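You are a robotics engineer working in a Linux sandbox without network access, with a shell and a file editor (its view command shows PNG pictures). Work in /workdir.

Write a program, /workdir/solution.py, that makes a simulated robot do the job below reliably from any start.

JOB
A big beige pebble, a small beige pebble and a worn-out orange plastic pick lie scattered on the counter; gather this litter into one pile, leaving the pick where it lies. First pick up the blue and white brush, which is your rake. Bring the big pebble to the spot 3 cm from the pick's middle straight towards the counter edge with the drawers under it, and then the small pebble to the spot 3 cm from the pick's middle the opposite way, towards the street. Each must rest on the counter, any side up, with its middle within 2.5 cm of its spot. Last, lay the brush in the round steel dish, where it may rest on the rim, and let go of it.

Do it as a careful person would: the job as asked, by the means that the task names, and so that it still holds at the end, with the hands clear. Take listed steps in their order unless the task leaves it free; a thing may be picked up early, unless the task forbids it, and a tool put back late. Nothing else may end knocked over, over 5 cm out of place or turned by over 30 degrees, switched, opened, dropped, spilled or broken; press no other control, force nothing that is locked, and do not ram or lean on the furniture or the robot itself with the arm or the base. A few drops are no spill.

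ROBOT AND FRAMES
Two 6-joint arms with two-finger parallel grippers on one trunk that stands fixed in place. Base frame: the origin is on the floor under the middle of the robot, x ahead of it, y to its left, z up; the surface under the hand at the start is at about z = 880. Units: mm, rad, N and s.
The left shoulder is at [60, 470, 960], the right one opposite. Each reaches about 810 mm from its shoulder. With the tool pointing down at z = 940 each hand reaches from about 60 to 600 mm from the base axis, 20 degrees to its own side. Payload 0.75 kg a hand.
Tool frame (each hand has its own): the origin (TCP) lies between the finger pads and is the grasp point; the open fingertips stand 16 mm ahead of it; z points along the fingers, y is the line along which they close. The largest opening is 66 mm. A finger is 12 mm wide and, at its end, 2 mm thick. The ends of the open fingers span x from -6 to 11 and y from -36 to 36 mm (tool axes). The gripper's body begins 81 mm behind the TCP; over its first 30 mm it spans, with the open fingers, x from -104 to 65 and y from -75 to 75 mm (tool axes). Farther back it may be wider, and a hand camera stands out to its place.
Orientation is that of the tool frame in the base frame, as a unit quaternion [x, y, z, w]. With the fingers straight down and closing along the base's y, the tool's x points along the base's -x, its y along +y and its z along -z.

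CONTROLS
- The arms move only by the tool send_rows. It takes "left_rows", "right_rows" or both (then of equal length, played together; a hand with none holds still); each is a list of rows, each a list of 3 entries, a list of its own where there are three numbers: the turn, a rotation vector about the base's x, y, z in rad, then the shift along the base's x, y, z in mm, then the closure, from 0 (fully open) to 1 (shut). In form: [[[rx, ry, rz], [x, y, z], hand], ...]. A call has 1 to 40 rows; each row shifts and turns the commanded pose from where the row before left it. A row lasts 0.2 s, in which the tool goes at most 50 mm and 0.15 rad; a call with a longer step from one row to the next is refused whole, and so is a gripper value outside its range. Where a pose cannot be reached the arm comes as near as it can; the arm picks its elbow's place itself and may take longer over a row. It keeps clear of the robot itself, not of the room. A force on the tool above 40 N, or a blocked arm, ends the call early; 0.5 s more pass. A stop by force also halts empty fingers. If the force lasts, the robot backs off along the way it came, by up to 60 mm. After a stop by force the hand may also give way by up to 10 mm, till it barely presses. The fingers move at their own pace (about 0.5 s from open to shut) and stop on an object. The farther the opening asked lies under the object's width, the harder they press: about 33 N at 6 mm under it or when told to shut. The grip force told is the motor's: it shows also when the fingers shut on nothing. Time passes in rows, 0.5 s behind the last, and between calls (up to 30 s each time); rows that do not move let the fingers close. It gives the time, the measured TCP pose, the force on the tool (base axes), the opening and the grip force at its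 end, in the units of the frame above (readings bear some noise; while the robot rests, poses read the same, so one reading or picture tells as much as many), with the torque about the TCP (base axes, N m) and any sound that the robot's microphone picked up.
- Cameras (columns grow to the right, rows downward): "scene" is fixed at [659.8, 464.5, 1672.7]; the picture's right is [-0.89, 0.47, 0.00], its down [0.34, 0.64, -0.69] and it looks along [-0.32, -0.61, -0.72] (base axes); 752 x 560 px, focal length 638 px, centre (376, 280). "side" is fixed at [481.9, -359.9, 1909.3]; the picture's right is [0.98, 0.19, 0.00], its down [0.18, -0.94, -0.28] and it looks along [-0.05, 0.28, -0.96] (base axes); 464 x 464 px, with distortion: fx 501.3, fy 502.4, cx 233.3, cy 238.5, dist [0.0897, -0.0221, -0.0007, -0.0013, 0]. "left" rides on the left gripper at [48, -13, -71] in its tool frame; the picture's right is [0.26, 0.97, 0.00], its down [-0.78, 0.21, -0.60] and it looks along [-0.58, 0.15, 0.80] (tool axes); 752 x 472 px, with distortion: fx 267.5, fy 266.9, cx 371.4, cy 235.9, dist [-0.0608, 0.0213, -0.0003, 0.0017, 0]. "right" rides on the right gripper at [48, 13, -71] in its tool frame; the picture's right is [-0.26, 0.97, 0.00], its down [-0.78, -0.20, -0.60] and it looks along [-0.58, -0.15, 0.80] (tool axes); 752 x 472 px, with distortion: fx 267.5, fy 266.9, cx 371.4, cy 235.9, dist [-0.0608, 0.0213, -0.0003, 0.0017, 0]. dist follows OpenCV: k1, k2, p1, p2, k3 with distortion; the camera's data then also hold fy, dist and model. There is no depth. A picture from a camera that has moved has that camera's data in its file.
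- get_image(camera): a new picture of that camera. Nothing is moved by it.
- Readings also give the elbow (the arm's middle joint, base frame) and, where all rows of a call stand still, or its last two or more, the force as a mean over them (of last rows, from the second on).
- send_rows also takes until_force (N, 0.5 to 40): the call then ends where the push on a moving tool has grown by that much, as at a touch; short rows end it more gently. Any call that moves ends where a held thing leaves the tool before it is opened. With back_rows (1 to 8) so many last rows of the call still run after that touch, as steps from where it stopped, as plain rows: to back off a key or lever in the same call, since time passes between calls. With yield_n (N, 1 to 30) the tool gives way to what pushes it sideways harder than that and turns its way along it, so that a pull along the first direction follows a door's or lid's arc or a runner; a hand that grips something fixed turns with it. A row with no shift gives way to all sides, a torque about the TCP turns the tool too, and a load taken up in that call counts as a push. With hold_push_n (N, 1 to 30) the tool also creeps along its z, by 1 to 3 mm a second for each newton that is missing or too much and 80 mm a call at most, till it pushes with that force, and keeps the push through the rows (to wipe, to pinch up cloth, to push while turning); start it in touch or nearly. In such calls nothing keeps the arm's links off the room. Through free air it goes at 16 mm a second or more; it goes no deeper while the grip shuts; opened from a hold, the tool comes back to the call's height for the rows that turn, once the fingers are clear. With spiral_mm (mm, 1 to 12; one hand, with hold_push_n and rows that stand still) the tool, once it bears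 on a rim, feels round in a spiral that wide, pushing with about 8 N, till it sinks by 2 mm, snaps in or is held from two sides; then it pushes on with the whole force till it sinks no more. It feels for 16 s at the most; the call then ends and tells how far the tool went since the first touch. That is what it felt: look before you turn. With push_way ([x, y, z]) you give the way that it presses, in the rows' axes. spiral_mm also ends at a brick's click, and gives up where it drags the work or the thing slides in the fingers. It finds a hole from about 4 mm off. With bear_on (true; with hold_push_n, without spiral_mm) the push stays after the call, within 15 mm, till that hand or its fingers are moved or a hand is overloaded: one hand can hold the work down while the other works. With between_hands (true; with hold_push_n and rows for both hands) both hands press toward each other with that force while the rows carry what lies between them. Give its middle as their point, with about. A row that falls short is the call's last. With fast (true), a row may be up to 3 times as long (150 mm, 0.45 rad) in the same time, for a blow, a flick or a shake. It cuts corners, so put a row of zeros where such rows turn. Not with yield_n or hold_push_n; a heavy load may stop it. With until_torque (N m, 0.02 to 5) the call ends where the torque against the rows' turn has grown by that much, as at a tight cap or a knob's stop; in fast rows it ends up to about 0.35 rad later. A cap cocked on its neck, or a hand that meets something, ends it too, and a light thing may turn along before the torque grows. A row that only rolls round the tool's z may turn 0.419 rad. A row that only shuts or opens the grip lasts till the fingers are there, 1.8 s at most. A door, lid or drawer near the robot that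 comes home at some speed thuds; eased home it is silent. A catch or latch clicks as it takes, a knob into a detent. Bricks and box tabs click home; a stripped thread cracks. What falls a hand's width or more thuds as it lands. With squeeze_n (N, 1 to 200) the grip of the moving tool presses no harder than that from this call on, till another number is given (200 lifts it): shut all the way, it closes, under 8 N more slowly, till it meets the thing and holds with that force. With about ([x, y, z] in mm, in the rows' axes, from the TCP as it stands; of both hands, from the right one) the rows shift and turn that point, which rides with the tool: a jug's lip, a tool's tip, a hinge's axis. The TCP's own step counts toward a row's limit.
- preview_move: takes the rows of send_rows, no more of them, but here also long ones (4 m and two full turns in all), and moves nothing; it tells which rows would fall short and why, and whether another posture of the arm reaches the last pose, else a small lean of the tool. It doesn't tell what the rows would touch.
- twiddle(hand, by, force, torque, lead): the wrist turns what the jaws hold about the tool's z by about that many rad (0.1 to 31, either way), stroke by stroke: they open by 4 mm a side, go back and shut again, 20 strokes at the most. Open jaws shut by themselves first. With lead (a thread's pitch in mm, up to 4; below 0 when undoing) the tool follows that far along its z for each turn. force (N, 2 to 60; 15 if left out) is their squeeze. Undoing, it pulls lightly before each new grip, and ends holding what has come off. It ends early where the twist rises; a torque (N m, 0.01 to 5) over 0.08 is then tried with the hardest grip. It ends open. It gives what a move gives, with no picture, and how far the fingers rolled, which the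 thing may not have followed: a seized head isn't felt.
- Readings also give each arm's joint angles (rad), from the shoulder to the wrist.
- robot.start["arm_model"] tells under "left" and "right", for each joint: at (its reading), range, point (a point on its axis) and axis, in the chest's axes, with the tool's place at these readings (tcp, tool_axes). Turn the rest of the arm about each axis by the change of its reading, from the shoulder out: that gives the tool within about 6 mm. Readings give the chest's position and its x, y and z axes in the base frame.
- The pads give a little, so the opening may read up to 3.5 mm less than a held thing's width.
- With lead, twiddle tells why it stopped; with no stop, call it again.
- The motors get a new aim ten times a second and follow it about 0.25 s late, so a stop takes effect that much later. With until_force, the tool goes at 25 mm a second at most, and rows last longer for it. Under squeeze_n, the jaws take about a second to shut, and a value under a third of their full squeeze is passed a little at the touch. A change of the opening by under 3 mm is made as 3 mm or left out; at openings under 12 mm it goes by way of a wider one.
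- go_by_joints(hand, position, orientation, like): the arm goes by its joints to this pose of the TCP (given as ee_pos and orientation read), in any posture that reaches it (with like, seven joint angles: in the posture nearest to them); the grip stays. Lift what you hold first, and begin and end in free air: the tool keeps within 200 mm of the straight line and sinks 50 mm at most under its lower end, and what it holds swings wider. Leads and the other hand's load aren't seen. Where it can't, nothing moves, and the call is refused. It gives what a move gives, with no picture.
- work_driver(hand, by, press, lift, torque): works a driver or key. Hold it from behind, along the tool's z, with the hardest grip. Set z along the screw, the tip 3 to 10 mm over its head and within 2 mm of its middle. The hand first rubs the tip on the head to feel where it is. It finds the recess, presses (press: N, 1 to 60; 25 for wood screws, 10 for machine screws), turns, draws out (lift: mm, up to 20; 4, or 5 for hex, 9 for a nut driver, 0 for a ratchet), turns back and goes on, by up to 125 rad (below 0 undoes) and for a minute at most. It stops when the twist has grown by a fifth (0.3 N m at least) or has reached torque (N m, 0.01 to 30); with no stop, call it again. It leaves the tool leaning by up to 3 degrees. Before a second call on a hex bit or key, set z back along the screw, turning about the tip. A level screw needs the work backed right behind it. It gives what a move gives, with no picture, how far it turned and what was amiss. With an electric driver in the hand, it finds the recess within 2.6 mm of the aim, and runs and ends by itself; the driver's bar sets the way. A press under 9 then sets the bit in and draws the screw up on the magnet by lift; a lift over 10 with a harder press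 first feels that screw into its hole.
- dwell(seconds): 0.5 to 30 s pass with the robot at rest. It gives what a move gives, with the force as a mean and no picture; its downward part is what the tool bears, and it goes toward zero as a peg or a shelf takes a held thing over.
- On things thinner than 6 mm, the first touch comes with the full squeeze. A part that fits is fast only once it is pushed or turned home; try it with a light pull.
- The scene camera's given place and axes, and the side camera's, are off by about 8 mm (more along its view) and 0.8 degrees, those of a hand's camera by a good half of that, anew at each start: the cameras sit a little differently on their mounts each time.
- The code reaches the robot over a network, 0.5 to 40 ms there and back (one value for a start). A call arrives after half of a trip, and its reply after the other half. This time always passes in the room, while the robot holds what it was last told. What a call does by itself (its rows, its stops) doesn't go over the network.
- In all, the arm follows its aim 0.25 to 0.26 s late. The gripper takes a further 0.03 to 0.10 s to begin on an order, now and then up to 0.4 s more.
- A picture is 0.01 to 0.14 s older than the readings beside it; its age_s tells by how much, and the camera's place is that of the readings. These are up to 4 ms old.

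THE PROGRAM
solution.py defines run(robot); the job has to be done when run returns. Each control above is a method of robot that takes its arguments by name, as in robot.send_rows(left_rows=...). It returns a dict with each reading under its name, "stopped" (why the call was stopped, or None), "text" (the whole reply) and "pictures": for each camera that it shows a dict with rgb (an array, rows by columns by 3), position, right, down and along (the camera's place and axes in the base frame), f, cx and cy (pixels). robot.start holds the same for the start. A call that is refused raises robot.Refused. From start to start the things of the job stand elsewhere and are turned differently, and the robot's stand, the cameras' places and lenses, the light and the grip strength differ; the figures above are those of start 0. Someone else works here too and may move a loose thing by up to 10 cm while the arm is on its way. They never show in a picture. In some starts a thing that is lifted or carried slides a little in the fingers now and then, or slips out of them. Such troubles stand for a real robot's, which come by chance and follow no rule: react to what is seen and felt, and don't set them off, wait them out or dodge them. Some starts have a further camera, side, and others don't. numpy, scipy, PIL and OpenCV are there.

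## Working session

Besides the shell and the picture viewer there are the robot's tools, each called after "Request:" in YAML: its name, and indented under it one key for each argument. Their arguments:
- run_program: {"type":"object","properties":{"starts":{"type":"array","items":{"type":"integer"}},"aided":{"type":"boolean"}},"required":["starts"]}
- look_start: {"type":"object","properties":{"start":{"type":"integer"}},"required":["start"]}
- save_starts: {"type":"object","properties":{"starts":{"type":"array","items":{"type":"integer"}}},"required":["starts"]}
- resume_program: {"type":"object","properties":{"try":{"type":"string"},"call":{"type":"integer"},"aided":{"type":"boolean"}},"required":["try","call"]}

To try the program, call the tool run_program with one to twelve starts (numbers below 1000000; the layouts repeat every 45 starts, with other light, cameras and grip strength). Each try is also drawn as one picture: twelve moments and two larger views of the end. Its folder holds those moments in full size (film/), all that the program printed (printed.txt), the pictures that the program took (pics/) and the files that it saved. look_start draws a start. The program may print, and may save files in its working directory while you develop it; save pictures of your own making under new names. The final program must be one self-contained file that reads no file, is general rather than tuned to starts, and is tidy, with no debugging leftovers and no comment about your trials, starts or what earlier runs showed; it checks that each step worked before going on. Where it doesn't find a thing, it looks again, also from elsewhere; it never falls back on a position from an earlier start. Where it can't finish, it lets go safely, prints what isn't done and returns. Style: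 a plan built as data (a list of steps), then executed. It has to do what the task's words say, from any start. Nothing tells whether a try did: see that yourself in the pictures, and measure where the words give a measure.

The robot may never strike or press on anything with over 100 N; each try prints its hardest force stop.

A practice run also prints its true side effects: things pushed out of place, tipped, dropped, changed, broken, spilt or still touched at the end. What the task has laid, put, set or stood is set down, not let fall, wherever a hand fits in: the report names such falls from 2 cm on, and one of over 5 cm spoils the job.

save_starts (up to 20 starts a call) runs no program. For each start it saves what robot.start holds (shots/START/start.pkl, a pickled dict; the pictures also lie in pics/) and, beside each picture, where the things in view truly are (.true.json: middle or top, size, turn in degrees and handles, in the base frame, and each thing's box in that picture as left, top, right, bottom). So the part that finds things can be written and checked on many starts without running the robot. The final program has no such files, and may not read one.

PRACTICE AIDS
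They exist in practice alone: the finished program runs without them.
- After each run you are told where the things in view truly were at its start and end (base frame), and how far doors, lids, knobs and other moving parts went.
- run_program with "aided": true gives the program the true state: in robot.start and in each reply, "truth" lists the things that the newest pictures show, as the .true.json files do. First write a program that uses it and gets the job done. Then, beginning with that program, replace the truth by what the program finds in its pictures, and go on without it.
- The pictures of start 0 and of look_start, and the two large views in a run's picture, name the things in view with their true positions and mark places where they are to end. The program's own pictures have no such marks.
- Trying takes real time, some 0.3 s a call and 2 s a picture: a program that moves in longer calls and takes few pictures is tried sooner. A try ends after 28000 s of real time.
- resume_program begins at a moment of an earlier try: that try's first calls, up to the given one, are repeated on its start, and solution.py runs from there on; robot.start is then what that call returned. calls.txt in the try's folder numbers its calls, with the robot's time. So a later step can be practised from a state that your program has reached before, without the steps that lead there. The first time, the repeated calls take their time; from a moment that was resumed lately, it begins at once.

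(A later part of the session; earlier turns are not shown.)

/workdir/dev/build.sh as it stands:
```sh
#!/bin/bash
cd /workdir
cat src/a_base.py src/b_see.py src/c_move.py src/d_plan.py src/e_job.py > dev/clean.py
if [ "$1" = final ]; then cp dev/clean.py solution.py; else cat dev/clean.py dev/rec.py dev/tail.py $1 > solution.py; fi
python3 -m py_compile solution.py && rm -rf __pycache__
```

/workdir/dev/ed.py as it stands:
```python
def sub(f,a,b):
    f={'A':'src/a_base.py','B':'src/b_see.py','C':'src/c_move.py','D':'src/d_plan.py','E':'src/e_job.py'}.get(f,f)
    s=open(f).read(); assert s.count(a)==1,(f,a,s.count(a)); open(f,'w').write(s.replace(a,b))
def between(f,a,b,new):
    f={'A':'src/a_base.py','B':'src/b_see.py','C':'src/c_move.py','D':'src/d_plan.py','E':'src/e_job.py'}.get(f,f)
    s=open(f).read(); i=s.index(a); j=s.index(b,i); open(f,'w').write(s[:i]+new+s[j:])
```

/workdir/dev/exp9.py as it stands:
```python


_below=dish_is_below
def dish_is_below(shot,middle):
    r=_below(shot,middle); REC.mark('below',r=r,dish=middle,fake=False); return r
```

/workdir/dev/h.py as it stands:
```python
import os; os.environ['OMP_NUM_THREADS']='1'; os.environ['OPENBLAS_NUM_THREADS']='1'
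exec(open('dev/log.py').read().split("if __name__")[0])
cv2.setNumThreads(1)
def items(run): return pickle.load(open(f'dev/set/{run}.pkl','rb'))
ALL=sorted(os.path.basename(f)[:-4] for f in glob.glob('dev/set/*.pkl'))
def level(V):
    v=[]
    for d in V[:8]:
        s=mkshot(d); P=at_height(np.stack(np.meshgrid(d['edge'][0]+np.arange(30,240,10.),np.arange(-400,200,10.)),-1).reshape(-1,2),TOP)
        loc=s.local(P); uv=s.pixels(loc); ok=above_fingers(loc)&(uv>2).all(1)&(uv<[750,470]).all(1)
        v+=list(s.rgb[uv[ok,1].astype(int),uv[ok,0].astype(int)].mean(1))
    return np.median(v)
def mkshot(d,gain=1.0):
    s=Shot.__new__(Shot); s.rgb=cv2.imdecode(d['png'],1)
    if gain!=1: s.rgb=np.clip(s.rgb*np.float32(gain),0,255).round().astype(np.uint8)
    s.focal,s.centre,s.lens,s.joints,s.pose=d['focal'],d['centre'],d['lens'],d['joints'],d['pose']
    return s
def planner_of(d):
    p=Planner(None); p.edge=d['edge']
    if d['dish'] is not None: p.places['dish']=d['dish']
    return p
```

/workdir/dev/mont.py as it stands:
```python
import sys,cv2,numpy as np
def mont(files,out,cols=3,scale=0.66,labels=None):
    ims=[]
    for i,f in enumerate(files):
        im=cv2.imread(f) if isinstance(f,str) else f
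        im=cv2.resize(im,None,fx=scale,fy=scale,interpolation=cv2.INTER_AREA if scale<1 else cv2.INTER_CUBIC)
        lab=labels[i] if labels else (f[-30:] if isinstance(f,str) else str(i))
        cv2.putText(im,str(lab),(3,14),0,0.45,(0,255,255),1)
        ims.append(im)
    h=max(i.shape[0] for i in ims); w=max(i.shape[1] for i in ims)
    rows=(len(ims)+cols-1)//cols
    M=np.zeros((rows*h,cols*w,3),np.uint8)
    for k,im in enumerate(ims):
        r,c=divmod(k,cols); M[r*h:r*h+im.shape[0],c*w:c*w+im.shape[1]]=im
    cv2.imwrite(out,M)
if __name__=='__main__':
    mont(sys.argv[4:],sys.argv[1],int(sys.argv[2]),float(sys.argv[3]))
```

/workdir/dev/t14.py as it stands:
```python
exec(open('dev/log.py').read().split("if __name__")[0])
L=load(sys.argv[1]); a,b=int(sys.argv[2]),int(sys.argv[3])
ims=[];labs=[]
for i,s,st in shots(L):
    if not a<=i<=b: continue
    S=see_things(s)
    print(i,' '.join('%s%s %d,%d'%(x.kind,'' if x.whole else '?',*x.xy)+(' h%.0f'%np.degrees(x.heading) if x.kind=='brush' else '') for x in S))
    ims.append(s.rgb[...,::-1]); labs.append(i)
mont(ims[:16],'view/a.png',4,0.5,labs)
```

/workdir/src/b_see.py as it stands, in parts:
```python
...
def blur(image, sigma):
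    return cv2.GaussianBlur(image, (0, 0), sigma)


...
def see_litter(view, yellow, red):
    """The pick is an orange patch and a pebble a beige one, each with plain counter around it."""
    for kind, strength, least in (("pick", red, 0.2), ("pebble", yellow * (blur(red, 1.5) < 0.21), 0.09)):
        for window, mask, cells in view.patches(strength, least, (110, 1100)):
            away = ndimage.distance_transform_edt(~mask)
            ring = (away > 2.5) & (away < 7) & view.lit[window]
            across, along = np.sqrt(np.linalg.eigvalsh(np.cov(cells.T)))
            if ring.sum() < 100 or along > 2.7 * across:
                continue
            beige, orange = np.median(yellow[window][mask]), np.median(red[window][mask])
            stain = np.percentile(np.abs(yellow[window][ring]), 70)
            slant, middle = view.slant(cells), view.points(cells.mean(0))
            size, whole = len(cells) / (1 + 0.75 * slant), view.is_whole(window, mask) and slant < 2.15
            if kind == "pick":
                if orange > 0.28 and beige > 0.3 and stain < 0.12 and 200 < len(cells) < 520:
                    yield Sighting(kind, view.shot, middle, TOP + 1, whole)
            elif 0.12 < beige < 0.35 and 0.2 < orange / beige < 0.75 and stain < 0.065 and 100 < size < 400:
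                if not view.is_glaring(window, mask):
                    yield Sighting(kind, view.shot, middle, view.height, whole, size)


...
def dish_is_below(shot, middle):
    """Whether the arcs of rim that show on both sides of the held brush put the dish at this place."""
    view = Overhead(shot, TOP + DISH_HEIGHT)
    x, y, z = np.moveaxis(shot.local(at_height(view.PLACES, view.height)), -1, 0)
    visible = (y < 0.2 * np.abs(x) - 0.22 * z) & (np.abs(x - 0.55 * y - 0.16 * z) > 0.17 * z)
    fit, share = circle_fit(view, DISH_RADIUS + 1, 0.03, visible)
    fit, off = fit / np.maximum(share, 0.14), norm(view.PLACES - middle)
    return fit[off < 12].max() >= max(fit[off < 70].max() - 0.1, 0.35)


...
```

```bash
cd /workdir; python3 dev/log.py 022_start240 0 100000 0 | cut -c1-170; python3 dev/log.py 022_start244 50 75 1 | cut -c1-170;  python3 dev/t41.py 022; python3 dev/t14.py 022_start240 0 75
```

```text
106 166s find big 456,22 small 369,102 pick 380,-88 brush 308,-192 dish 640,-133    TRUE big 458,17 small 372,100 pick 378,-95
126 185s find big 456,22 small 372,102 pick 380,-88 brush 308,-192 dish 640,-133 
127 185s STROKE big [456.4  22.4]->[390.2 -10.6] h102 r0 s5 
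157 219s find big 391,6 small 371,103 pick 381,-89 brush 308,-192 dish 640,-133    TRUE big 395,7 small 372,100 pick 378,-95
158 219s STROKE big [391.    6.5]->[356.4 -13.5] h120 r0 s5 
191 246s laid br 362,-159,888 y137 t0 foot0    TRUE big 355,-17 small 372,100 pick 378,-95
196 250s find big 356,-13 small 371,103 pick 380,-88 brush 390,-178 dish 640,-133 
219 274s find big 353,-10 small 370,102 pick 380,-87 brush 390,-178 dish 640,-133 
220 274s STROKE big [353.2 -10.4]->[322.7 -98.7] h143 r-23 s7 
247 301s find big 317,-96 small 370,102 pick 379,-88 brush 390,-178 dish 640,-133    TRUE big 319,-100 small 372,100 pick 378,-95
248 301s STROKE big [317.5 -96.9]->[344.1 -89.1] h106 r0 s5 
273 320s find big 345,-89 small 370,102 pick 379,-88 brush 390,-178 dish 640,-133    TRUE big 347,-95 small 372,100 pick 378,-95
280 328s find big 347,-90 small 370,103 pick 381,-89 brush 390,-178 dish 640,-133 
281 328s STROKE small [371.  103.5]->[420.5  51.2] h43 r0 s5 
316 356s laid br 379,82,888 y51 t0 foot0    TRUE big 347,-95 small 421,43 pick 378,-95
321 362s find big 347,-90 small 420,51 pick 381,-89 brush 355,62 dish 640,-133 
344 386s find big 346,-90 small 419,47 pick 379,-88 brush 355,62 dish 640,-133 
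345 386s STROKE small [420.  47.]->[422.2 -63.7] h1 r0 s5 
374 411s find big 347,-90 small 419,-64 pick 380,-89 brush 355,62 dish 640,-133    TRUE big 347,-95 small 420,-71 pick 378,-95
375 411s STROKE small [419.5 -64. ]->[415.4 -89.3] h-9 r0 s12 
400 435s find big 348,-89 small 415,-90 pick 379,-88 brush 355,62 dish 640,-133    TRUE big 347,-95 small 416,-98 pick 378,-95
404 437s find big 346,-89 small 415,-91 pick 379,-88 brush 355,62 dish 640,-133 
408 440s find_dish big 346,-89 small 415,-91 pick 379,-88 brush 355,62 dish 640,-132 
425 452s laid br 609,-145,922 y8 t13 foot13 
432 458s find_dish big 346,-89 small 415,-91 pick 379,-88 brush 573,-141 dish 635,-139 
439 463s find big 347,-91 small 415,-91 pick 380,-89 brush 573,-141 dish 635,-139 
 52  77s look z1115 w66.1  br 317,-284,888 y-78 t0 foot0 
 55  82s look z1094 w66.1  br 317,-284,888 y-78 t0 foot0 
 59  86s look z968 w46.0  br 317,-284,888 y-78 t0 foot0 
 60  86s find big 283,28 small 513,7 pick 332,-46 brush 309,-252 dish 663,-176 
 63  91s look z958 w46.0  br 397,-255,888 y-49 t0 foot0 
 68  95s look z967 w46.0  br 397,-255,888 y-49 t0 foot0 
 71 102s look z968 w46.0  br 397,-255,888 y-49 t0 foot0 
 74 107s look z963 w46.0  br 397,-255,888 y-49 t0 foot0 
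 75 107s find big 283,28 small 513,8 pick 332,-46 brush 374,-231 dish 663,-176 
022_start240 412 z1049 True  near 0.51 far 0.37 at [-8. -9.] share 0.35
022_start240 417 z1006 True  near 0.43 far 0.42 at [   1. -109.] share 0.15
022_start244 243 z1056 True  near 0.55 far 0.36 at [53. 45.] share 0.32
022_start244 248 z1014 False  near 0.23 far 0.41 at [12. 64.] share 0.05
022_start40 280 z1048 True  near 0.73 far 0.48 at [-27.  -8.] share 0.39
022_start40 285 z1004 True  near 0.66 far 0.54 at [-30.   1.] share 0.23
022_start416 297 z1051 True  near 0.59 far 0.33 at [-20. -17.] share 0.39
022_start416 302 z1013 True  near 0.63 far 0.37 at [-17.  -4.] share 0.23
3 
6 pebble 439,1 brush 314,-210 h92
9 pebble 471,16 brush 338,-218 h93
12 pebble? 767,284 pebble 394,103
15 pebble 379,77 brush? 772,60 h-145
18 pebble 363,67 pebble 449,2
21 pebble? 354,62 pebble 440,-4 brush 308,-221 h88
24 pebble? 798,-72 pebble? 390,-48 pebble? 699,-399 brush? 280,-226 h93
27 pebble? 366,98 pebble? 457,23 brush 307,-191 h87
30 pebble 367,104 pebble 458,20
33 pick 380,-90 pebble 457,23 brush? 307,-198 h87
36 pebble? 696,256 pebble 455,21
39 pebble 369,105
43 brush 309,-193 h87
47 brush? 780,-244 h2
50 pebble? 696,250 pebble 453,21 brush 306,-191 h88 brush? 589,-568 h279 brush 825,66 h-158
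53 pick 378,-89 pebble 454,20 brush 827,76 h-156
56 pebble 364,106 pebble 455,23 brush? 308,-180 h275
59 pebble 371,103 pebble 456,23 pebble? 645,255
62 pebble 372,102 pebble 456,21
66 pebble 456,21
69 
72 pick 380,-89 pebble? 456,20 brush 308,-191 h87
75 pebble? 687,178 pebble 455,19 brush? 309,-180 h88
```

```bash
cd /workdir; python3 - <<'E'
exec(open('dev/ed.py').read())
sub('B','''    """Whether the arcs of rim that show on both sides of the held brush put the dish at this place."""''','''    """Whether the arcs of rim on both sides of the held brush, if any show, put the dish at this place."""''')
sub('B','''    return fit[off < 12].max() >= max(fit[off < 70].max() - 0.1, 0.35)''','''    return share[off < 12].mean() < 0.1 or fit[off < 12].max() > max(fit[off < 70].max() - 0.1, 0.35)''')
sub('B','''    for kind, strength, least in (("pick", red, 0.2), ("pebble", yellow * (blur(red, 1.5) < 0.21), 0.09)):
''','''    for kind, strength, least in (("pick", np.maximum(red, yellow - 0.2), 0.2),
                                  ("pebble", yellow * (blur(red, 1.5) < 0.21), 0.09)):
''')
sub('B','''                if orange > 0.28 and beige > 0.3 and stain''','''                if max(orange, beige - 0.15) > 0.28 and beige > 0.3 and stain''')
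E
dev/build.sh dev/exp9.py; python3 dev/log.py 022_start240 106 330 1 | grep -E "look|laid" | cut -c1-90 | head -50;  python3 dev/t46.py 3 r 0 290
```

```text
109 170s look z958 w46.1  br 310,-161,888 y87 t0 foot0 
122 180s look z1002 w13.4 grip 29.6 38.0 br 510,-13,991 y85 t16 foot99 
125 185s look z977 w13.8 grip 33.6 37.4 br 389,-157,943 y-37 t29 foot12 
130 195s look z934 w13.8 grip 40.6 35.7 br 501,-57,912 y101 t13 foot4 
150 208s look z1023 w13.8 grip 40.5 35.8 br 478,-125,992 y63 t31 foot66    TRUE big 395,7 
153 211s look z1007 w13.8 grip 40.4 35.5 br 411,-75,965 y-1 t35 foot24 
156 219s look z1015 w13.8 grip 44.6 34.0 br 344,-75,971 y176 t39 foot25 
161 227s look z932 w13.8 grip 45.0 34.3 br 456,-61,918 y120 t7 foot22 
179 237s look z951 w13.8 grip 45.9 34.3 br 364,-159,942 y137 t7 foot53    TRUE big 355,-17
183 239s look z921 w13.8 grip 45.9 34.3 br 362,-160,912 y137 t6 foot22 
191 246s laid br 362,-159,888 y137 t0 foot0 
195 250s look z973 w46.7  br 362,-159,888 y137 t0 foot0 
199 252s look z957 w46.7  br 362,-159,888 y137 t0 foot0 
212 264s look z976 w13.8 grip 35.2 36.9 br 411,-51,940 y20 t31 foot5 
215 268s look z964 w13.8 grip 35.6 37.3 br 426,105,948 y83 t11 foot47 
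218 274s look z980 w13.8 grip 38.3 36.2 br 462,-135,951 y-67 t29 foot28 
223 284s look z940 w13.8 grip 38.2 36.3 br 431,-49,924 y143 t19 foot21 
243 297s look z962 w13.8 grip 39.0 36.1 br 350,-54,933 y122 t22 foot10    TRUE big 319,-10
246 301s look z987 w13.8 grip 39.0 36.3 br 412,-11,957 y32 t29 foot33 
251 305s look z935 w13.8 grip 39.1 36.8 br 315,-188,921 y105 t8 foot24 
269 316s look z975 w13.8 grip 41.3 35.6 br 359,-40,944 y136 t25 foot18    TRUE big 347,-95
272 320s look z975 w13.8 grip 41.5 35.9 br 409,-11,943 y34 t31 foot15 
276 322s look z951 w13.8 grip 43.5 35.1 br 427,56,927 y42 t16 foot14 
279 328s look z1016 w13.8 grip 43.4 35.3 br 344,-76,974 y176 t38 foot30 
284 335s look z935 w13.8 grip 43.9 35.6 br 297,57,921 y43 t8 foot23 
304 347s look z957 w13.8 grip 43.9 35.6 br 381,82,947 y51 t6 foot58    TRUE big 347,-95 sm
308 349s look z917 w13.8 grip 43.9 35.6 br 379,79,907 y50 t6 foot16 
316 356s laid br 379,82,888 y51 t0 foot0 
320 362s look z964 w46.7  br 379,82,888 y51 t0 foot0 
324 366s look z956 w46.7  br 379,82,888 y51 t0 foot0 
real240 big n24 any 1.00 whole 1.00 err 3.3/5.9 bias -2.9 | small n18 any 0.78 whole 0.78 err 5.7/8.5 bias -5.0 | pick n24 any 0.75 whole 0.71 err 1.1/2.2 bias -0.7 | brush n16 any 1.00 whole 1.00 err 4.4/6.2 bias -1.7
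   ratio low [(2.25, 10, 4, 'start240')] flips 1 [('020_start240', 180)]
   false 1 whole 1 [('020_start240', 67, 'pebble', array([382., -93.]))]
0 big n126 any 0.96 whole 0.94 err 2.8/5.5 bias 0.3 | small n121 any 0.99 whole 0.99 err 2.5/6.0 bias -1.0 | pick n118 any 0.95 whole 0.93 err 0.6/4.3 bias -0.3 | brush n99 any 0.86 whole 0.83 err 3.8/9.0 bias 0.9
   ratio low [(1.48, 8, 9, 'start32'), (1.51, 6, 5, 'start34'), (1.54, 9, 10, 'start13'), (1.57, 6, 8, 'start3'), (1.57, 9, 9, 'start49')] flips 2 [('012_start12', 40), ('012_start61', 48)]
   false 5 whole 1 [('020_start248', 287, 'pebble', array([558., -16.]))]
290 big n126 any 0.91 whole 0.90 err 3.2/6.4 bias -0.9 | small n121 any 0.93 whole 0.92 err 3.6/7.2 bias -2.1 | pick n118 any 0.87 whole 0.86 err 0.7/5.0 bias -0.4 | brush n99 any 0.86 whole 0.83 err 3.7/8.9 bias 0.9
   ratio low [(1.41, 2, 8, 'start235'), (1.48, 8, 10, 'start27'), (1.5, 8, 10, 'start238'), (1.54, 9, 6, 'start14'), (1.57, 6, 6, 'start248')] flips 1 [('012_start12', 40)]
   false 13 whole 2 [('012_start35', 6, 'pebble', array([ 224., -170.])), ('013_start28', 3, 'pick', array([ 227., -438.]))]
```

```bash
cd /workdir; python3 - <<'E'
exec(open('dev/ed.py').read())
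sub('B','''    for kind, strength, least in (("pick", np.maximum(red, yellow - 0.2), 0.2),
                                  ("pebble", yellow * (blur(red, 1.5) < 0.21), 0.09)):
''','''    for kind, strength, least in (("pick", red, 0.2), ("pebble", yellow * (blur(red, 1.5) < 0.21), 0.09)):
''')
sub('B','''                if max(orange, beige - 0.15) > 0.28 and beige > 0.3 and stain''','''                if orange > 0.28 and beige > 0.3 and stain''')
E
dev/build.sh final; awk 'length>110' solution.py; wc -l solution.py; cp solution.py dev/final_v2.py; rm -rf src_v3; cp -r src src_v3; grep -nE "REC|pickle|open\(|truth|print" solution.py
```

```text
1389 solution.py
806:    def is_open(self, xy):
1055:        return [s for s in sightings if s.kind == kind and self.planner.is_open(s.xy)
1367:            print(f"Trying again: {setback}.")
1374:    print(f"Stopped: {trouble}. Not done: " + "; ".join(undone) + ".")
1378:        print(f"The hand could not let go and get clear: {further}.")
1389:    print("Both pebbles lie by the pick and the brush lies in the dish.")
```

Request:
run_program:
  starts: [450,451,452,453,454,455,456,457,458,459,460,461]

```text
start 450: the program ran to its end; ended at 413 s after 264 calls; force stops 0; side effects: none; picture: runs/023_start450/film.png
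truly, at the start (base frame, mm): board brush middle [512.0, -318.0, 888.0], turned -107.0 degrees; pebble middle [321.0, 92.0, 885.0], turned -29.0 degrees; repair counter middle [686.0, 226.0, 441.0], turned -90.0 degrees; pebble middle [554.0, 8.0, 884.0], turned -164.0 degrees; steel parts dish middle [701.0, -174.0, 901.0], turned 170.0 degrees; orange opening pick middle [411.0, -139.0, 880.0], turned -90.0 degrees; tool drawer middle [467.0, 37.0, 761.0], slid to 0.0 (shut 0.0, open 340.0); lid middle [655.0, -28.0, 1090.0], turned 180.0 degrees; cleaning alcohol bottle middle [655.0, -28.0, 986.0], turned 180.0 degrees; yellowed printed case middle [624.0, 204.0, 885.0], turned -91.0 degrees; white usb cable middle [673.0, 100.0, 885.0]; heater temperature dial middle [596.0, -410.0, 917.0], turned to 0.0 degrees (shut -135.0, open 135.0)
truly, at the end (base frame, mm): board brush middle [664.0, -173.0, 923.0], turned 0.0 degrees; pebble middle [385.0, -137.0, 885.0], turned -63.0 degrees; repair counter middle [686.0, 226.0, 441.0], turned -90.0 degrees; pebble middle [445.0, -139.0, 884.0], turned -129.0 degrees; steel parts dish middle [701.0, -174.0, 901.0], turned 170.0 degrees; orange opening pick middle [411.0, -139.0, 880.0], turned -90.0 degrees; lid middle [655.0, -28.0, 1090.0], turned 180.0 degrees; heater temperature dial middle [596.0, -410.0, 917.0], turned to -0.0 degrees (shut -135.0, open 135.0)
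truly, parts that move: tool drawer slides from 0 (shut) to 340 (open) mm: 0 at the start, 0 to 0 on the way, 0 at the end; heater temperature dial turns from -135 (shut) to 135 (open) degrees: 0 at the start, 0 to 0 on the way, -0 at the end; screen cleaner trigger turns from 0 (shut) to 20 (open) degrees: -0 at the start, -0 to -0 on the way, -0 at the end; heater switch turns from -9 (shut) to 9 (open) degrees: -9 at the start, -9 to -9 on the way, -9 at the end; ticket drawer slides from 0 (shut) to 340 (open) mm: 0 at the start, 0 to 0 on the way, 0 at the end; battery drawer slides from 0 (shut) to 340 (open) mm: 0 at the start, 0 to 0 on the way, 0 at the end; hutch socket switch turns from -8 (shut) to 8 (open) degrees: -8 at the start, -8 to -8 on the way, -8 at the end
Trying again: the fingers did not close on the brush.
Trying again: the fingers did not close on the brush.
Trying again: the fingers did not close on the brush.
Both pebbles lie by the pick and the brush lies in the dish.

start 451: the program ran to its end; ended at 291 s after 172 calls; force stops 0; side effects: none; picture: runs/023_start451/film.png
truly, at the start (base frame, mm): board brush middle [383.0, -311.0, 888.0], turned -62.0 degrees; pebble middle [263.0, 137.0, 885.0], turned -47.0 degrees; repair counter middle [636.0, 126.0, 441.0], turned -90.0 degrees; pebble middle [419.0, 61.0, 884.0], turned -178.0 degrees; steel parts dish middle [576.0, -262.0, 901.0], turned 98.0 degrees; orange opening pick middle [314.0, -63.0, 880.0], turned -90.0 degrees; lid middle [605.0, -128.0, 1090.0], turned 180.0 degrees; cleaning alcohol bottle middle [605.0, -128.0, 986.0], turned -180.0 degrees; heater temperature dial middle [546.0, -510.0, 917.0], turned to 0.0 degrees (shut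 -135.0, open 135.0); tool drawer middle [417.0, -63.0, 761.0], slid to 0.0 (shut 0.0, open 340.0); yellowed printed case middle [574.0, 104.0, 885.0], turned -91.0 degrees; screen heater middle [625.0, -485.0, 926.0], turned -90.0 degrees; heater switch middle [550.0, -558.0, 918.0], turned to -9.0 degrees (shut -9.0, open 9.0); lid middle [700.0, -122.0, 1070.0], turned 180.0 degrees; white usb cable middle [623.0, 0.0, 885.0]; contact cleaner can middle [700.0, -122.0, 977.0], turned 180.0 degrees
truly, at the end (base frame, mm): board brush middle [548.0, -243.0, 922.0], turned -33.0 degrees; pebble middle [288.0, -63.0, 885.0], turned -30.0 degrees; repair counter middle [636.0, 126.0, 441.0], turned -90.0 degrees; pebble middle [350.0, -66.0, 884.0], turned -163.0 degrees; steel parts dish middle [576.0, -262.0, 901.0], turned 98.0 degrees; lid middle [605.0, -128.0, 1090.0], turned 180.0 degrees; cleaning alcohol bottle middle [605.0, -128.0, 986.0], turned -180.0 degrees; orange opening pick middle [314.0, -63.0, 880.0], turned -90.0 degrees; heater temperature dial middle [546.0, -510.0, 917.0], turned to 0.0 degrees (shut -135.0, open 135.0); screen heater middle [625.0, -485.0, 926.0], turned -90.0 degrees; lid middle [700.0, -122.0, 1070.0], turned 180.0 degrees; heater switch middle [550.0, -558.0, 918.0], turned to -9.0 degrees (shut -9.0, open 9.0); contact cleaner can middle [700.0, -122.0, 977.0], turned 180.0 degrees; tool drawer middle [417.0, -63.0, 761.0], slid to 0.0 (shut 0.0, open 340.0); hutch socket switch middle [760.0, -307.0, 985.0], turned to -8.0 degrees (shut -8.0, open 8.0); screen cleaner trigger middle [555.0, -639.0, 1060.0], turned to -0.0 degrees (shut 0.0, open 20.0)
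truly, parts that move: heater temperature dial turns from -135 (shut) to 135 (open) degrees: 0 at the start, 0 to 0 on the way, 0 at the end; tool drawer slides from 0 (shut) to 340 (open) mm: 0 at the start, 0 to 0 on the way, 0 at the end; heater switch turns from -9 (shut) to 9 (open) degrees: -9 at the start, -9 to -9 on the way, -9 at the end; hutch socket switch turns from -8 (shut) to 8 (open) degrees: -8 at the start, -8 to -8 on the way, -8 at the end; screen cleaner trigger turns from 0 (shut) to 20 (open) degrees: -0 at the start, -0 to -0 on the way, -0 at the end; battery drawer slides from 0 (shut) to 340 (open) mm: 0 at the start, 0 to 0 on the way, 0 at the end
Both pebbles lie by the pick and the brush lies in the dish.

start 452: the program ran to its end; ended at 399 s after 189 calls; force stops 0; side effects: board brush lies in screw dish, not on its rim; picture: runs/023_start452/film.png
truly, at the start (base frame, mm): board brush middle [331.0, -377.0, 888.0], turned -20.0 degrees; pebble middle [288.0, 26.0, 885.0], turned -143.0 degrees; repair counter middle [636.0, 176.0, 441.0], turned -90.0 degrees; pebble middle [362.0, 94.0, 884.0], turned -98.0 degrees; steel parts dish middle [645.0, -222.0, 901.0], turned 104.0 degrees; orange opening pick middle [366.0, -40.0, 880.0], turned -90.0 degrees; lid middle [605.0, -78.0, 1090.0], turned 180.0 degrees; cleaning alcohol bottle middle [605.0, -78.0, 986.0], turned -180.0 degrees; heater temperature dial middle [546.0, -460.0, 917.0], turned to 0.0 degrees (shut -135.0, open 135.0); tool drawer middle [417.0, -13.0, 761.0], slid to 0.0 (shut 0.0, open 340.0); yellowed printed case middle [574.0, 154.0, 885.0], turned -91.0 degrees; screen heater middle [625.0, -435.0, 926.0], turned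 -90.0 degrees; heater switch middle [550.0, -508.0, 918.0], turned to -9.0 degrees (shut -9.0, open 9.0); lid middle [700.0, -72.0, 1070.0], turned 180.0 degrees; white usb cable middle [623.0, 50.0, 885.0]; ticket drawer middle [416.0, -465.0, 752.0], slid to 0.0 (shut 0.0, open 340.0)
truly, at the end (base frame, mm): board brush middle [331.0, -377.0, 888.0], turned -20.0 degrees; pebble middle [288.0, 26.0, 885.0], turned -143.0 degrees; repair counter middle [636.0, 176.0, 441.0], turned -90.0 degrees; pebble middle [362.0, 94.0, 884.0], turned -98.0 degrees; steel parts dish middle [645.0, -222.0, 901.0], turned 104.0 degrees; orange opening pick middle [366.0, -40.0, 880.0], turned -90.0 degrees; lid middle [605.0, -78.0, 1090.0], turned 180.0 degrees; heater temperature dial middle [546.0, -460.0, 917.0], turned to 0.0 degrees (shut -135.0, open 135.0); cleaning alcohol bottle middle [605.0, -78.0, 986.0], turned -180.0 degrees; ticket drawer middle [416.0, -465.0, 752.0], slid to 0.0 (shut 0.0, open 340.0); heater switch middle [550.0, -508.0, 918.0], turned to -9.0 degrees (shut -9.0, open 9.0)
truly, parts that move: heater temperature dial turns from -135 (shut) to 135 (open) degrees: 0 at the start, 0 to 0 on the way, 0 at the end; tool drawer slides from 0 (shut) to 340 (open) mm: 0 at the start, 0 to 0 on the way, 0 at the end; heater switch turns from -9 (shut) to 9 (open) degrees: -9 at the start, -9 to -9 on the way, -9 at the end; ticket drawer slides from 0 (shut) to 340 (open) mm: 0 at the start, 0 to 0 on the way, 0 at the end; hutch socket switch turns from -8 (shut) to 8 (open) degrees: -8 at the start, -8 to -8 on the way, -8 at the end; screen cleaner trigger turns from 0 (shut) to 20 (open) degrees: -0 at the start, -0 to -0 on the way, -0 at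 the end; battery drawer slides from 0 (shut) to 340 (open) mm: 0 at the start, 0 to 0 on the way, 0 at the end
Trying again: the views of the counter do not agree.
Trying again: the views of the counter do not agree.
Trying again: the views of the counter do not agree.
Trying again: the views of the counter do not agree.
Trying again: the views of the counter do not agree.
Trying again: the views of the counter do not agree.
Trying again: the views of the counter do not agree.
Trying again: the views of the counter do not agree.
Trying again: the views of the counter do not agree.
Stopped: the views of the counter do not agree. Not done: find the litter and the brush; find the dish; pick up the brush; rake the big pebble to its spot; rake the small pebble to its spot; lay the brush in the dish; see that the pile still holds; draw the hand clear.

start 453: the program ran to its end; ended at 213 s after 133 calls; force stops 0; side effects: none; picture: runs/023_start453/film.png
truly, at the start (base frame, mm): board brush middle [361.0, -410.0, 888.0], turned 135.0 degrees; pebble middle [305.0, -74.0, 885.0], turned 132.0 degrees; repair counter middle [686.0, 176.0, 441.0], turned -90.0 degrees; pebble middle [385.0, 104.0, 884.0], turned -13.0 degrees; steel parts dish middle [724.0, -204.0, 901.0], turned 90.0 degrees; orange opening pick middle [452.0, -79.0, 880.0], turned -90.0 degrees; lid middle [655.0, -78.0, 1090.0], turned 180.0 degrees; tool drawer middle [467.0, -13.0, 761.0], slid to 0.0 (shut 0.0, open 340.0); cleaning alcohol bottle middle [655.0, -78.0, 986.0], turned -180.0 degrees; heater temperature dial middle [596.0, -460.0, 917.0], turned to 0.0 degrees (shut -135.0, open 135.0); yellowed printed case middle [624.0, 154.0, 885.0], turned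 -91.0 degrees; heater switch middle [600.0, -508.0, 918.0], turned to -9.0 degrees (shut -9.0, open 9.0); screen heater middle [675.0, -435.0, 926.0], turned -90.0 degrees; ticket drawer middle [466.0, -465.0, 752.0], slid to 0.0 (shut 0.0, open 340.0); white usb cable middle [673.0, 50.0, 885.0]; screen cleaner trigger middle [605.0, -589.0, 1060.0], turned to -0.0 degrees (shut 0.0, open 20.0)
truly, at the end (base frame, mm): board brush middle [680.0, -208.0, 924.0], turned 5.0 degrees; pebble middle [419.0, -80.0, 885.0], turned 66.0 degrees; repair counter middle [686.0, 176.0, 441.0], turned -90.0 degrees; pebble middle [480.0, -80.0, 884.0], turned -108.0 degrees; steel parts dish middle [724.0, -204.0, 901.0], turned 90.0 degrees; orange opening pick middle [452.0, -79.0, 880.0], turned -90.0 degrees; lid middle [655.0, -78.0, 1090.0], turned 180.0 degrees; cleaning alcohol bottle middle [655.0, -78.0, 986.0], turned -180.0 degrees; heater temperature dial middle [596.0, -460.0, 917.0], turned to 0.0 degrees (shut -135.0, open 135.0); heater switch middle [600.0, -508.0, 918.0], turned to -9.0 degrees (shut -9.0, open 9.0); tool drawer middle [467.0, -13.0, 761.0], slid to 0.0 (shut 0.0, open 340.0); ticket drawer middle [466.0, -465.0, 752.0], slid to 0.0 (shut 0.0, open 340.0); screen heater middle [675.0, -435.0, 926.0], turned -90.0 degrees; screen cleaner trigger middle [605.0, -589.0, 1060.0], turned to -0.0 degrees (shut 0.0, open 20.0); lid middle [750.0, -72.0, 1070.0], turned 180.0 degrees
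truly, parts that move: tool drawer slides from 0 (shut) to 340 (open) mm: 0 at the start, 0 to 0 on the way, 0 at the end; heater temperature dial turns from -135 (shut) to 135 (open) degrees: 0 at the start, 0 to 0 on the way, 0 at the end; heater switch turns from -9 (shut) to 9 (open) degrees: -9 at the start, -9 to -9 on the way, -9 at the end; ticket drawer slides from 0 (shut) to 340 (open) mm: 0 at the start, 0 to 0 on the way, 0 at the end; screen cleaner trigger turns from 0 (shut) to 20 (open) degrees: -0 at the start, -0 to -0 on the way, -0 at the end; hutch socket switch turns from -8 (shut) to 8 (open) degrees: -8 at the start, -8 to -8 on the way, -8 at the end; battery drawer slides from 0 (shut) to 340 (open) mm: 0 at the start, 0 to 0 on the way, 0 at the end
Both pebbles lie by the pick and the brush lies in the dish.

start 454: the program ran to its end; ended at 389 s after 189 calls; force stops 0; side effects: board brush lies in screw dish, not on its rim; picture: runs/023_start454/film.png
truly, at the start (base frame, mm): board brush middle [299.0, -268.0, 888.0], turned -130.0 degrees; pebble middle [425.0, 137.0, 885.0], turned -11.0 degrees; repair counter middle [636.0, 176.0, 441.0], turned -90.0 degrees; pebble middle [377.0, 124.0, 884.0], turned 100.0 degrees; steel parts dish middle [664.0, -200.0, 901.0], turned 91.0 degrees; orange opening pick middle [422.0, -154.0, 880.0], turned -90.0 degrees; lid middle [605.0, -78.0, 1090.0], turned 180.0 degrees; cleaning alcohol bottle middle [605.0, -78.0, 986.0], turned -180.0 degrees; yellowed printed case middle [574.0, 154.0, 885.0], turned -91.0 degrees; heater temperature dial middle [546.0, -460.0, 917.0], turned to 0.0 degrees (shut -135.0, open 135.0); tool drawer middle [417.0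, -13.0, 761.0], slid to 0.0 (shut 0.0, open 340.0); screen heater middle [625.0, -435.0, 926.0], turned -90.0 degrees; heater switch middle [550.0, -508.0, 918.0], turned to -9.0 degrees (shut -9.0, open 9.0); white usb cable middle [623.0, 50.0, 885.0]; lid middle [700.0, -72.0, 1070.0], turned 180.0 degrees; contact cleaner can middle [700.0, -72.0, 977.0], turned 180.0 degrees
truly, at the end (base frame, mm): board brush middle [299.0, -268.0, 888.0], turned -130.0 degrees; pebble middle [425.0, 137.0, 885.0], turned -11.0 degrees; repair counter middle [636.0, 176.0, 441.0], turned -90.0 degrees; pebble middle [377.0, 124.0, 884.0], turned 100.0 degrees; steel parts dish middle [664.0, -200.0, 901.0], turned 91.0 degrees; heater temperature dial middle [546.0, -460.0, 917.0], turned to 0.0 degrees (shut -135.0, open 135.0); heater switch middle [550.0, -508.0, 918.0], turned to -9.0 degrees (shut -9.0, open 9.0); screen cleaner middle [555.0, -620.0, 992.0], turned -90.0 degrees; screen heater middle [625.0, -435.0, 926.0], turned -90.0 degrees; ticket drawer middle [416.0, -465.0, 752.0], slid to 0.0 (shut 0.0, open 340.0); screen heater cord middle [674.0, -634.0, 922.0]; orange opening pick middle [422.0, -154.0, 880.0], turned -90.0 degrees; hutch socket switch middle [760.0, -257.0, 985.0], turned to -8.0 degrees (shut -8.0, open 8.0); lid middle [605.0, -78.0, 1090.0], turned 180.0 degrees
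truly, parts that move: heater temperature dial turns from -135 (shut) to 135 (open) degrees: 0 at the start, 0 to 0 on the way, 0 at the end; tool drawer slides from 0 (shut) to 340 (open) mm: 0 at the start, 0 to 0 on the way, 0 at the end; heater switch turns from -9 (shut) to 9 (open) degrees: -9 at the start, -9 to -9 on the way, -9 at the end; ticket drawer slides from 0 (shut) to 340 (open) mm: 0 at the start, 0 to 0 on the way, 0 at the end; hutch socket switch turns from -8 (shut) to 8 (open) degrees: -8 at the start, -8 to -8 on the way, -8 at the end; screen cleaner trigger turns from 0 (shut) to 20 (open) degrees: -0 at the start, -0 to -0 on the way, -0 at the end; battery drawer slides from 0 (shut) to 340 (open) mm: 0 at the start, 0 to 0 on the way, 0 at the end
Trying again: the views of the counter do not agree.
Trying again: the views of the counter do not agree.
Trying again: the views of the counter do not agree.
Trying again: the views of the counter do not agree.
Trying again: the views of the counter do not agree.
Trying again: the views of the counter do not agree.
Trying again: the views of the counter do not agree.
Trying again: the views of the counter do not agree.
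Trying again: the views of the counter do not agree.
Stopped: the views of the counter do not agree. Not done: find the litter and the brush; find the dish; pick up the brush; rake the big pebble to its spot; rake the small pebble to its spot; lay the brush in the dish; see that the pile still holds; draw the hand clear.

start 455: the program ran to its end; ended at 257 s after 151 calls; force stops 0; side effects: none; picture: runs/023_start455/film.png
truly, at the start (base frame, mm): board brush middle [340.0, -230.0, 888.0], turned 5.0 degrees; pebble middle [417.0, 0.0, 885.0], turned 80.0 degrees; repair counter middle [636.0, 126.0, 441.0], turned -90.0 degrees; pebble middle [354.0, 83.0, 884.0], turned -100.0 degrees; steel parts dish middle [668.0, -264.0, 901.0], turned -79.0 degrees; orange opening pick middle [363.0, -125.0, 880.0], turned -90.0 degrees; heater temperature dial middle [546.0, -510.0, 917.0], turned to 0.0 degrees (shut -135.0, open 135.0); heater switch middle [550.0, -558.0, 918.0], turned to -9.0 degrees (shut -9.0, open 9.0); screen heater middle [625.0, -485.0, 926.0], turned -90.0 degrees; screen cleaner trigger middle [555.0, -639.0, 1060.0], turned to -0.0 degrees (shut 0.0, open 20.0); lid middle [605.0, -128.0, 1090.0], turned 180.0 degrees; yellowed printed case middle [574.0, 104.0, 885.0], turned -91.0 degrees; tool drawer middle [417.0, -63.0, 761.0], slid to 0.0 (shut 0.0, open 340.0); cleaning alcohol bottle middle [605.0, -128.0, 986.0], turned 180.0 degrees; screen cleaner middle [555.0, -670.0, 992.0], turned -90.0 degrees; white usb cable middle [623.0, 0.0, 885.0]
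truly, at the end (base frame, mm): board brush middle [619.0, -264.0, 925.0], turned -1.0 degrees; pebble middle [338.0, -119.0, 885.0], turned 42.0 degrees; repair counter middle [636.0, 126.0, 441.0], turned -90.0 degrees; pebble middle [396.0, -124.0, 884.0], turned 148.0 degrees; steel parts dish middle [668.0, -264.0, 901.0], turned -79.0 degrees; heater temperature dial middle [546.0, -510.0, 917.0], turned to 0.0 degrees (shut -135.0, open 135.0); heater switch middle [550.0, -558.0, 918.0], turned to -9.0 degrees (shut -9.0, open 9.0); screen heater middle [625.0, -485.0, 926.0], turned -90.0 degrees; screen cleaner trigger middle [555.0, -639.0, 1060.0], turned to -0.0 degrees (shut 0.0, open 20.0); lid middle [605.0, -128.0, 1090.0], turned 180.0 degrees; orange opening pick middle [363.0, -125.0, 880.0], turned -90.0 degrees; cleaning alcohol bottle middle [605.0, -128.0, 986.0], turned 180.0 degrees; screen cleaner middle [555.0, -670.0, 992.0], turned -90.0 degrees; hutch socket switch middle [760.0, -307.0, 985.0], turned to -8.0 degrees (shut -8.0, open 8.0); lid middle [700.0, -122.0, 1070.0], turned 180.0 degrees; contact cleaner can middle [700.0, -122.0, 977.0], turned 180.0 degrees
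truly, parts that move: heater temperature dial turns from -135 (shut) to 135 (open) degrees: 0 at the start, 0 to 0 on the way, 0 at the end; heater switch turns from -9 (shut) to 9 (open) degrees: -9 at the start, -9 to -9 on the way, -9 at the end; screen cleaner trigger turns from 0 (shut) to 20 (open) degrees: -0 at the start, -0 to -0 on the way, -0 at the end; tool drawer slides from 0 (shut) to 340 (open) mm: 0 at the start, 0 to 0 on the way, 0 at the end; hutch socket switch turns from -8 (shut) to 8 (open) degrees: -8 at the start, -8 to -8 on the way, -8 at the end; battery drawer slides from 0 (shut) to 340 (open) mm: 0 at the start, 0 to 0 on the way, 0 at the end; ticket drawer slides from 0 (shut) to 340 (open) mm: 0 at the start, 0 to 0 on the way, 0 at the end
Both pebbles lie by the pick and the brush lies in the dish.

start 456: the program ran to its end; ended at 379 s after 233 calls; force stops 0; side effects: none; picture: runs/023_start456/film.png
truly, at the start (base frame, mm): board brush middle [298.0, -289.0, 888.0], turned 83.0 degrees; pebble middle [302.0, 240.0, 885.0], turned 69.0 degrees; repair counter middle [636.0, 226.0, 441.0], turned -90.0 degrees; pebble middle [430.0, 2.0, 884.0], turned -94.0 degrees; steel parts dish middle [581.0, -162.0, 901.0], turned -103.0 degrees; orange opening pick middle [401.0, -152.0, 880.0], turned -90.0 degrees; tool drawer middle [417.0, 37.0, 761.0], slid to 0.0 (shut 0.0, open 340.0); lid middle [605.0, -28.0, 1090.0], turned 180.0 degrees; cleaning alcohol bottle middle [605.0, -28.0, 986.0], turned 180.0 degrees; yellowed printed case middle [574.0, 204.0, 885.0], turned -91.0 degrees; white usb cable middle [623.0, 100.0, 885.0]; heater temperature dial middle [546.0, -410.0, 917.0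], turned to 0.0 degrees (shut -135.0, open 135.0); heater switch middle [550.0, -458.0, 918.0], turned to -9.0 degrees (shut -9.0, open 9.0); lid middle [700.0, -22.0, 1070.0], turned 180.0 degrees; contact cleaner can middle [700.0, -22.0, 977.0], turned 180.0 degrees; usb cable plug middle [681.0, 114.0, 884.0], turned -128.0 degrees
truly, at the end (base frame, mm): board brush middle [549.0, -163.0, 922.0], turned 3.0 degrees; pebble middle [370.0, -153.0, 885.0], turned -53.0 degrees; repair counter middle [636.0, 226.0, 441.0], turned -90.0 degrees; pebble middle [436.0, -153.0, 884.0], turned -104.0 degrees; steel parts dish middle [581.0, -162.0, 901.0], turned -103.0 degrees; orange opening pick middle [401.0, -152.0, 880.0], turned -90.0 degrees; lid middle [605.0, -28.0, 1090.0], turned 180.0 degrees; heater temperature dial middle [546.0, -410.0, 917.0], turned to 0.0 degrees (shut -135.0, open 135.0); cleaning alcohol bottle middle [605.0, -28.0, 986.0], turned 180.0 degrees; heater switch middle [550.0, -458.0, 918.0], turned to -9.0 degrees (shut -9.0, open 9.0); screen heater middle [625.0, -385.0, 926.0], turned -90.0 degrees; screen cleaner trigger middle [555.0, -539.0, 1060.0], turned to -0.0 degrees (shut 0.0, open 20.0); ticket drawer middle [415.0, -415.0, 752.0], slid to 0.0 (shut 0.0, open 340.0)
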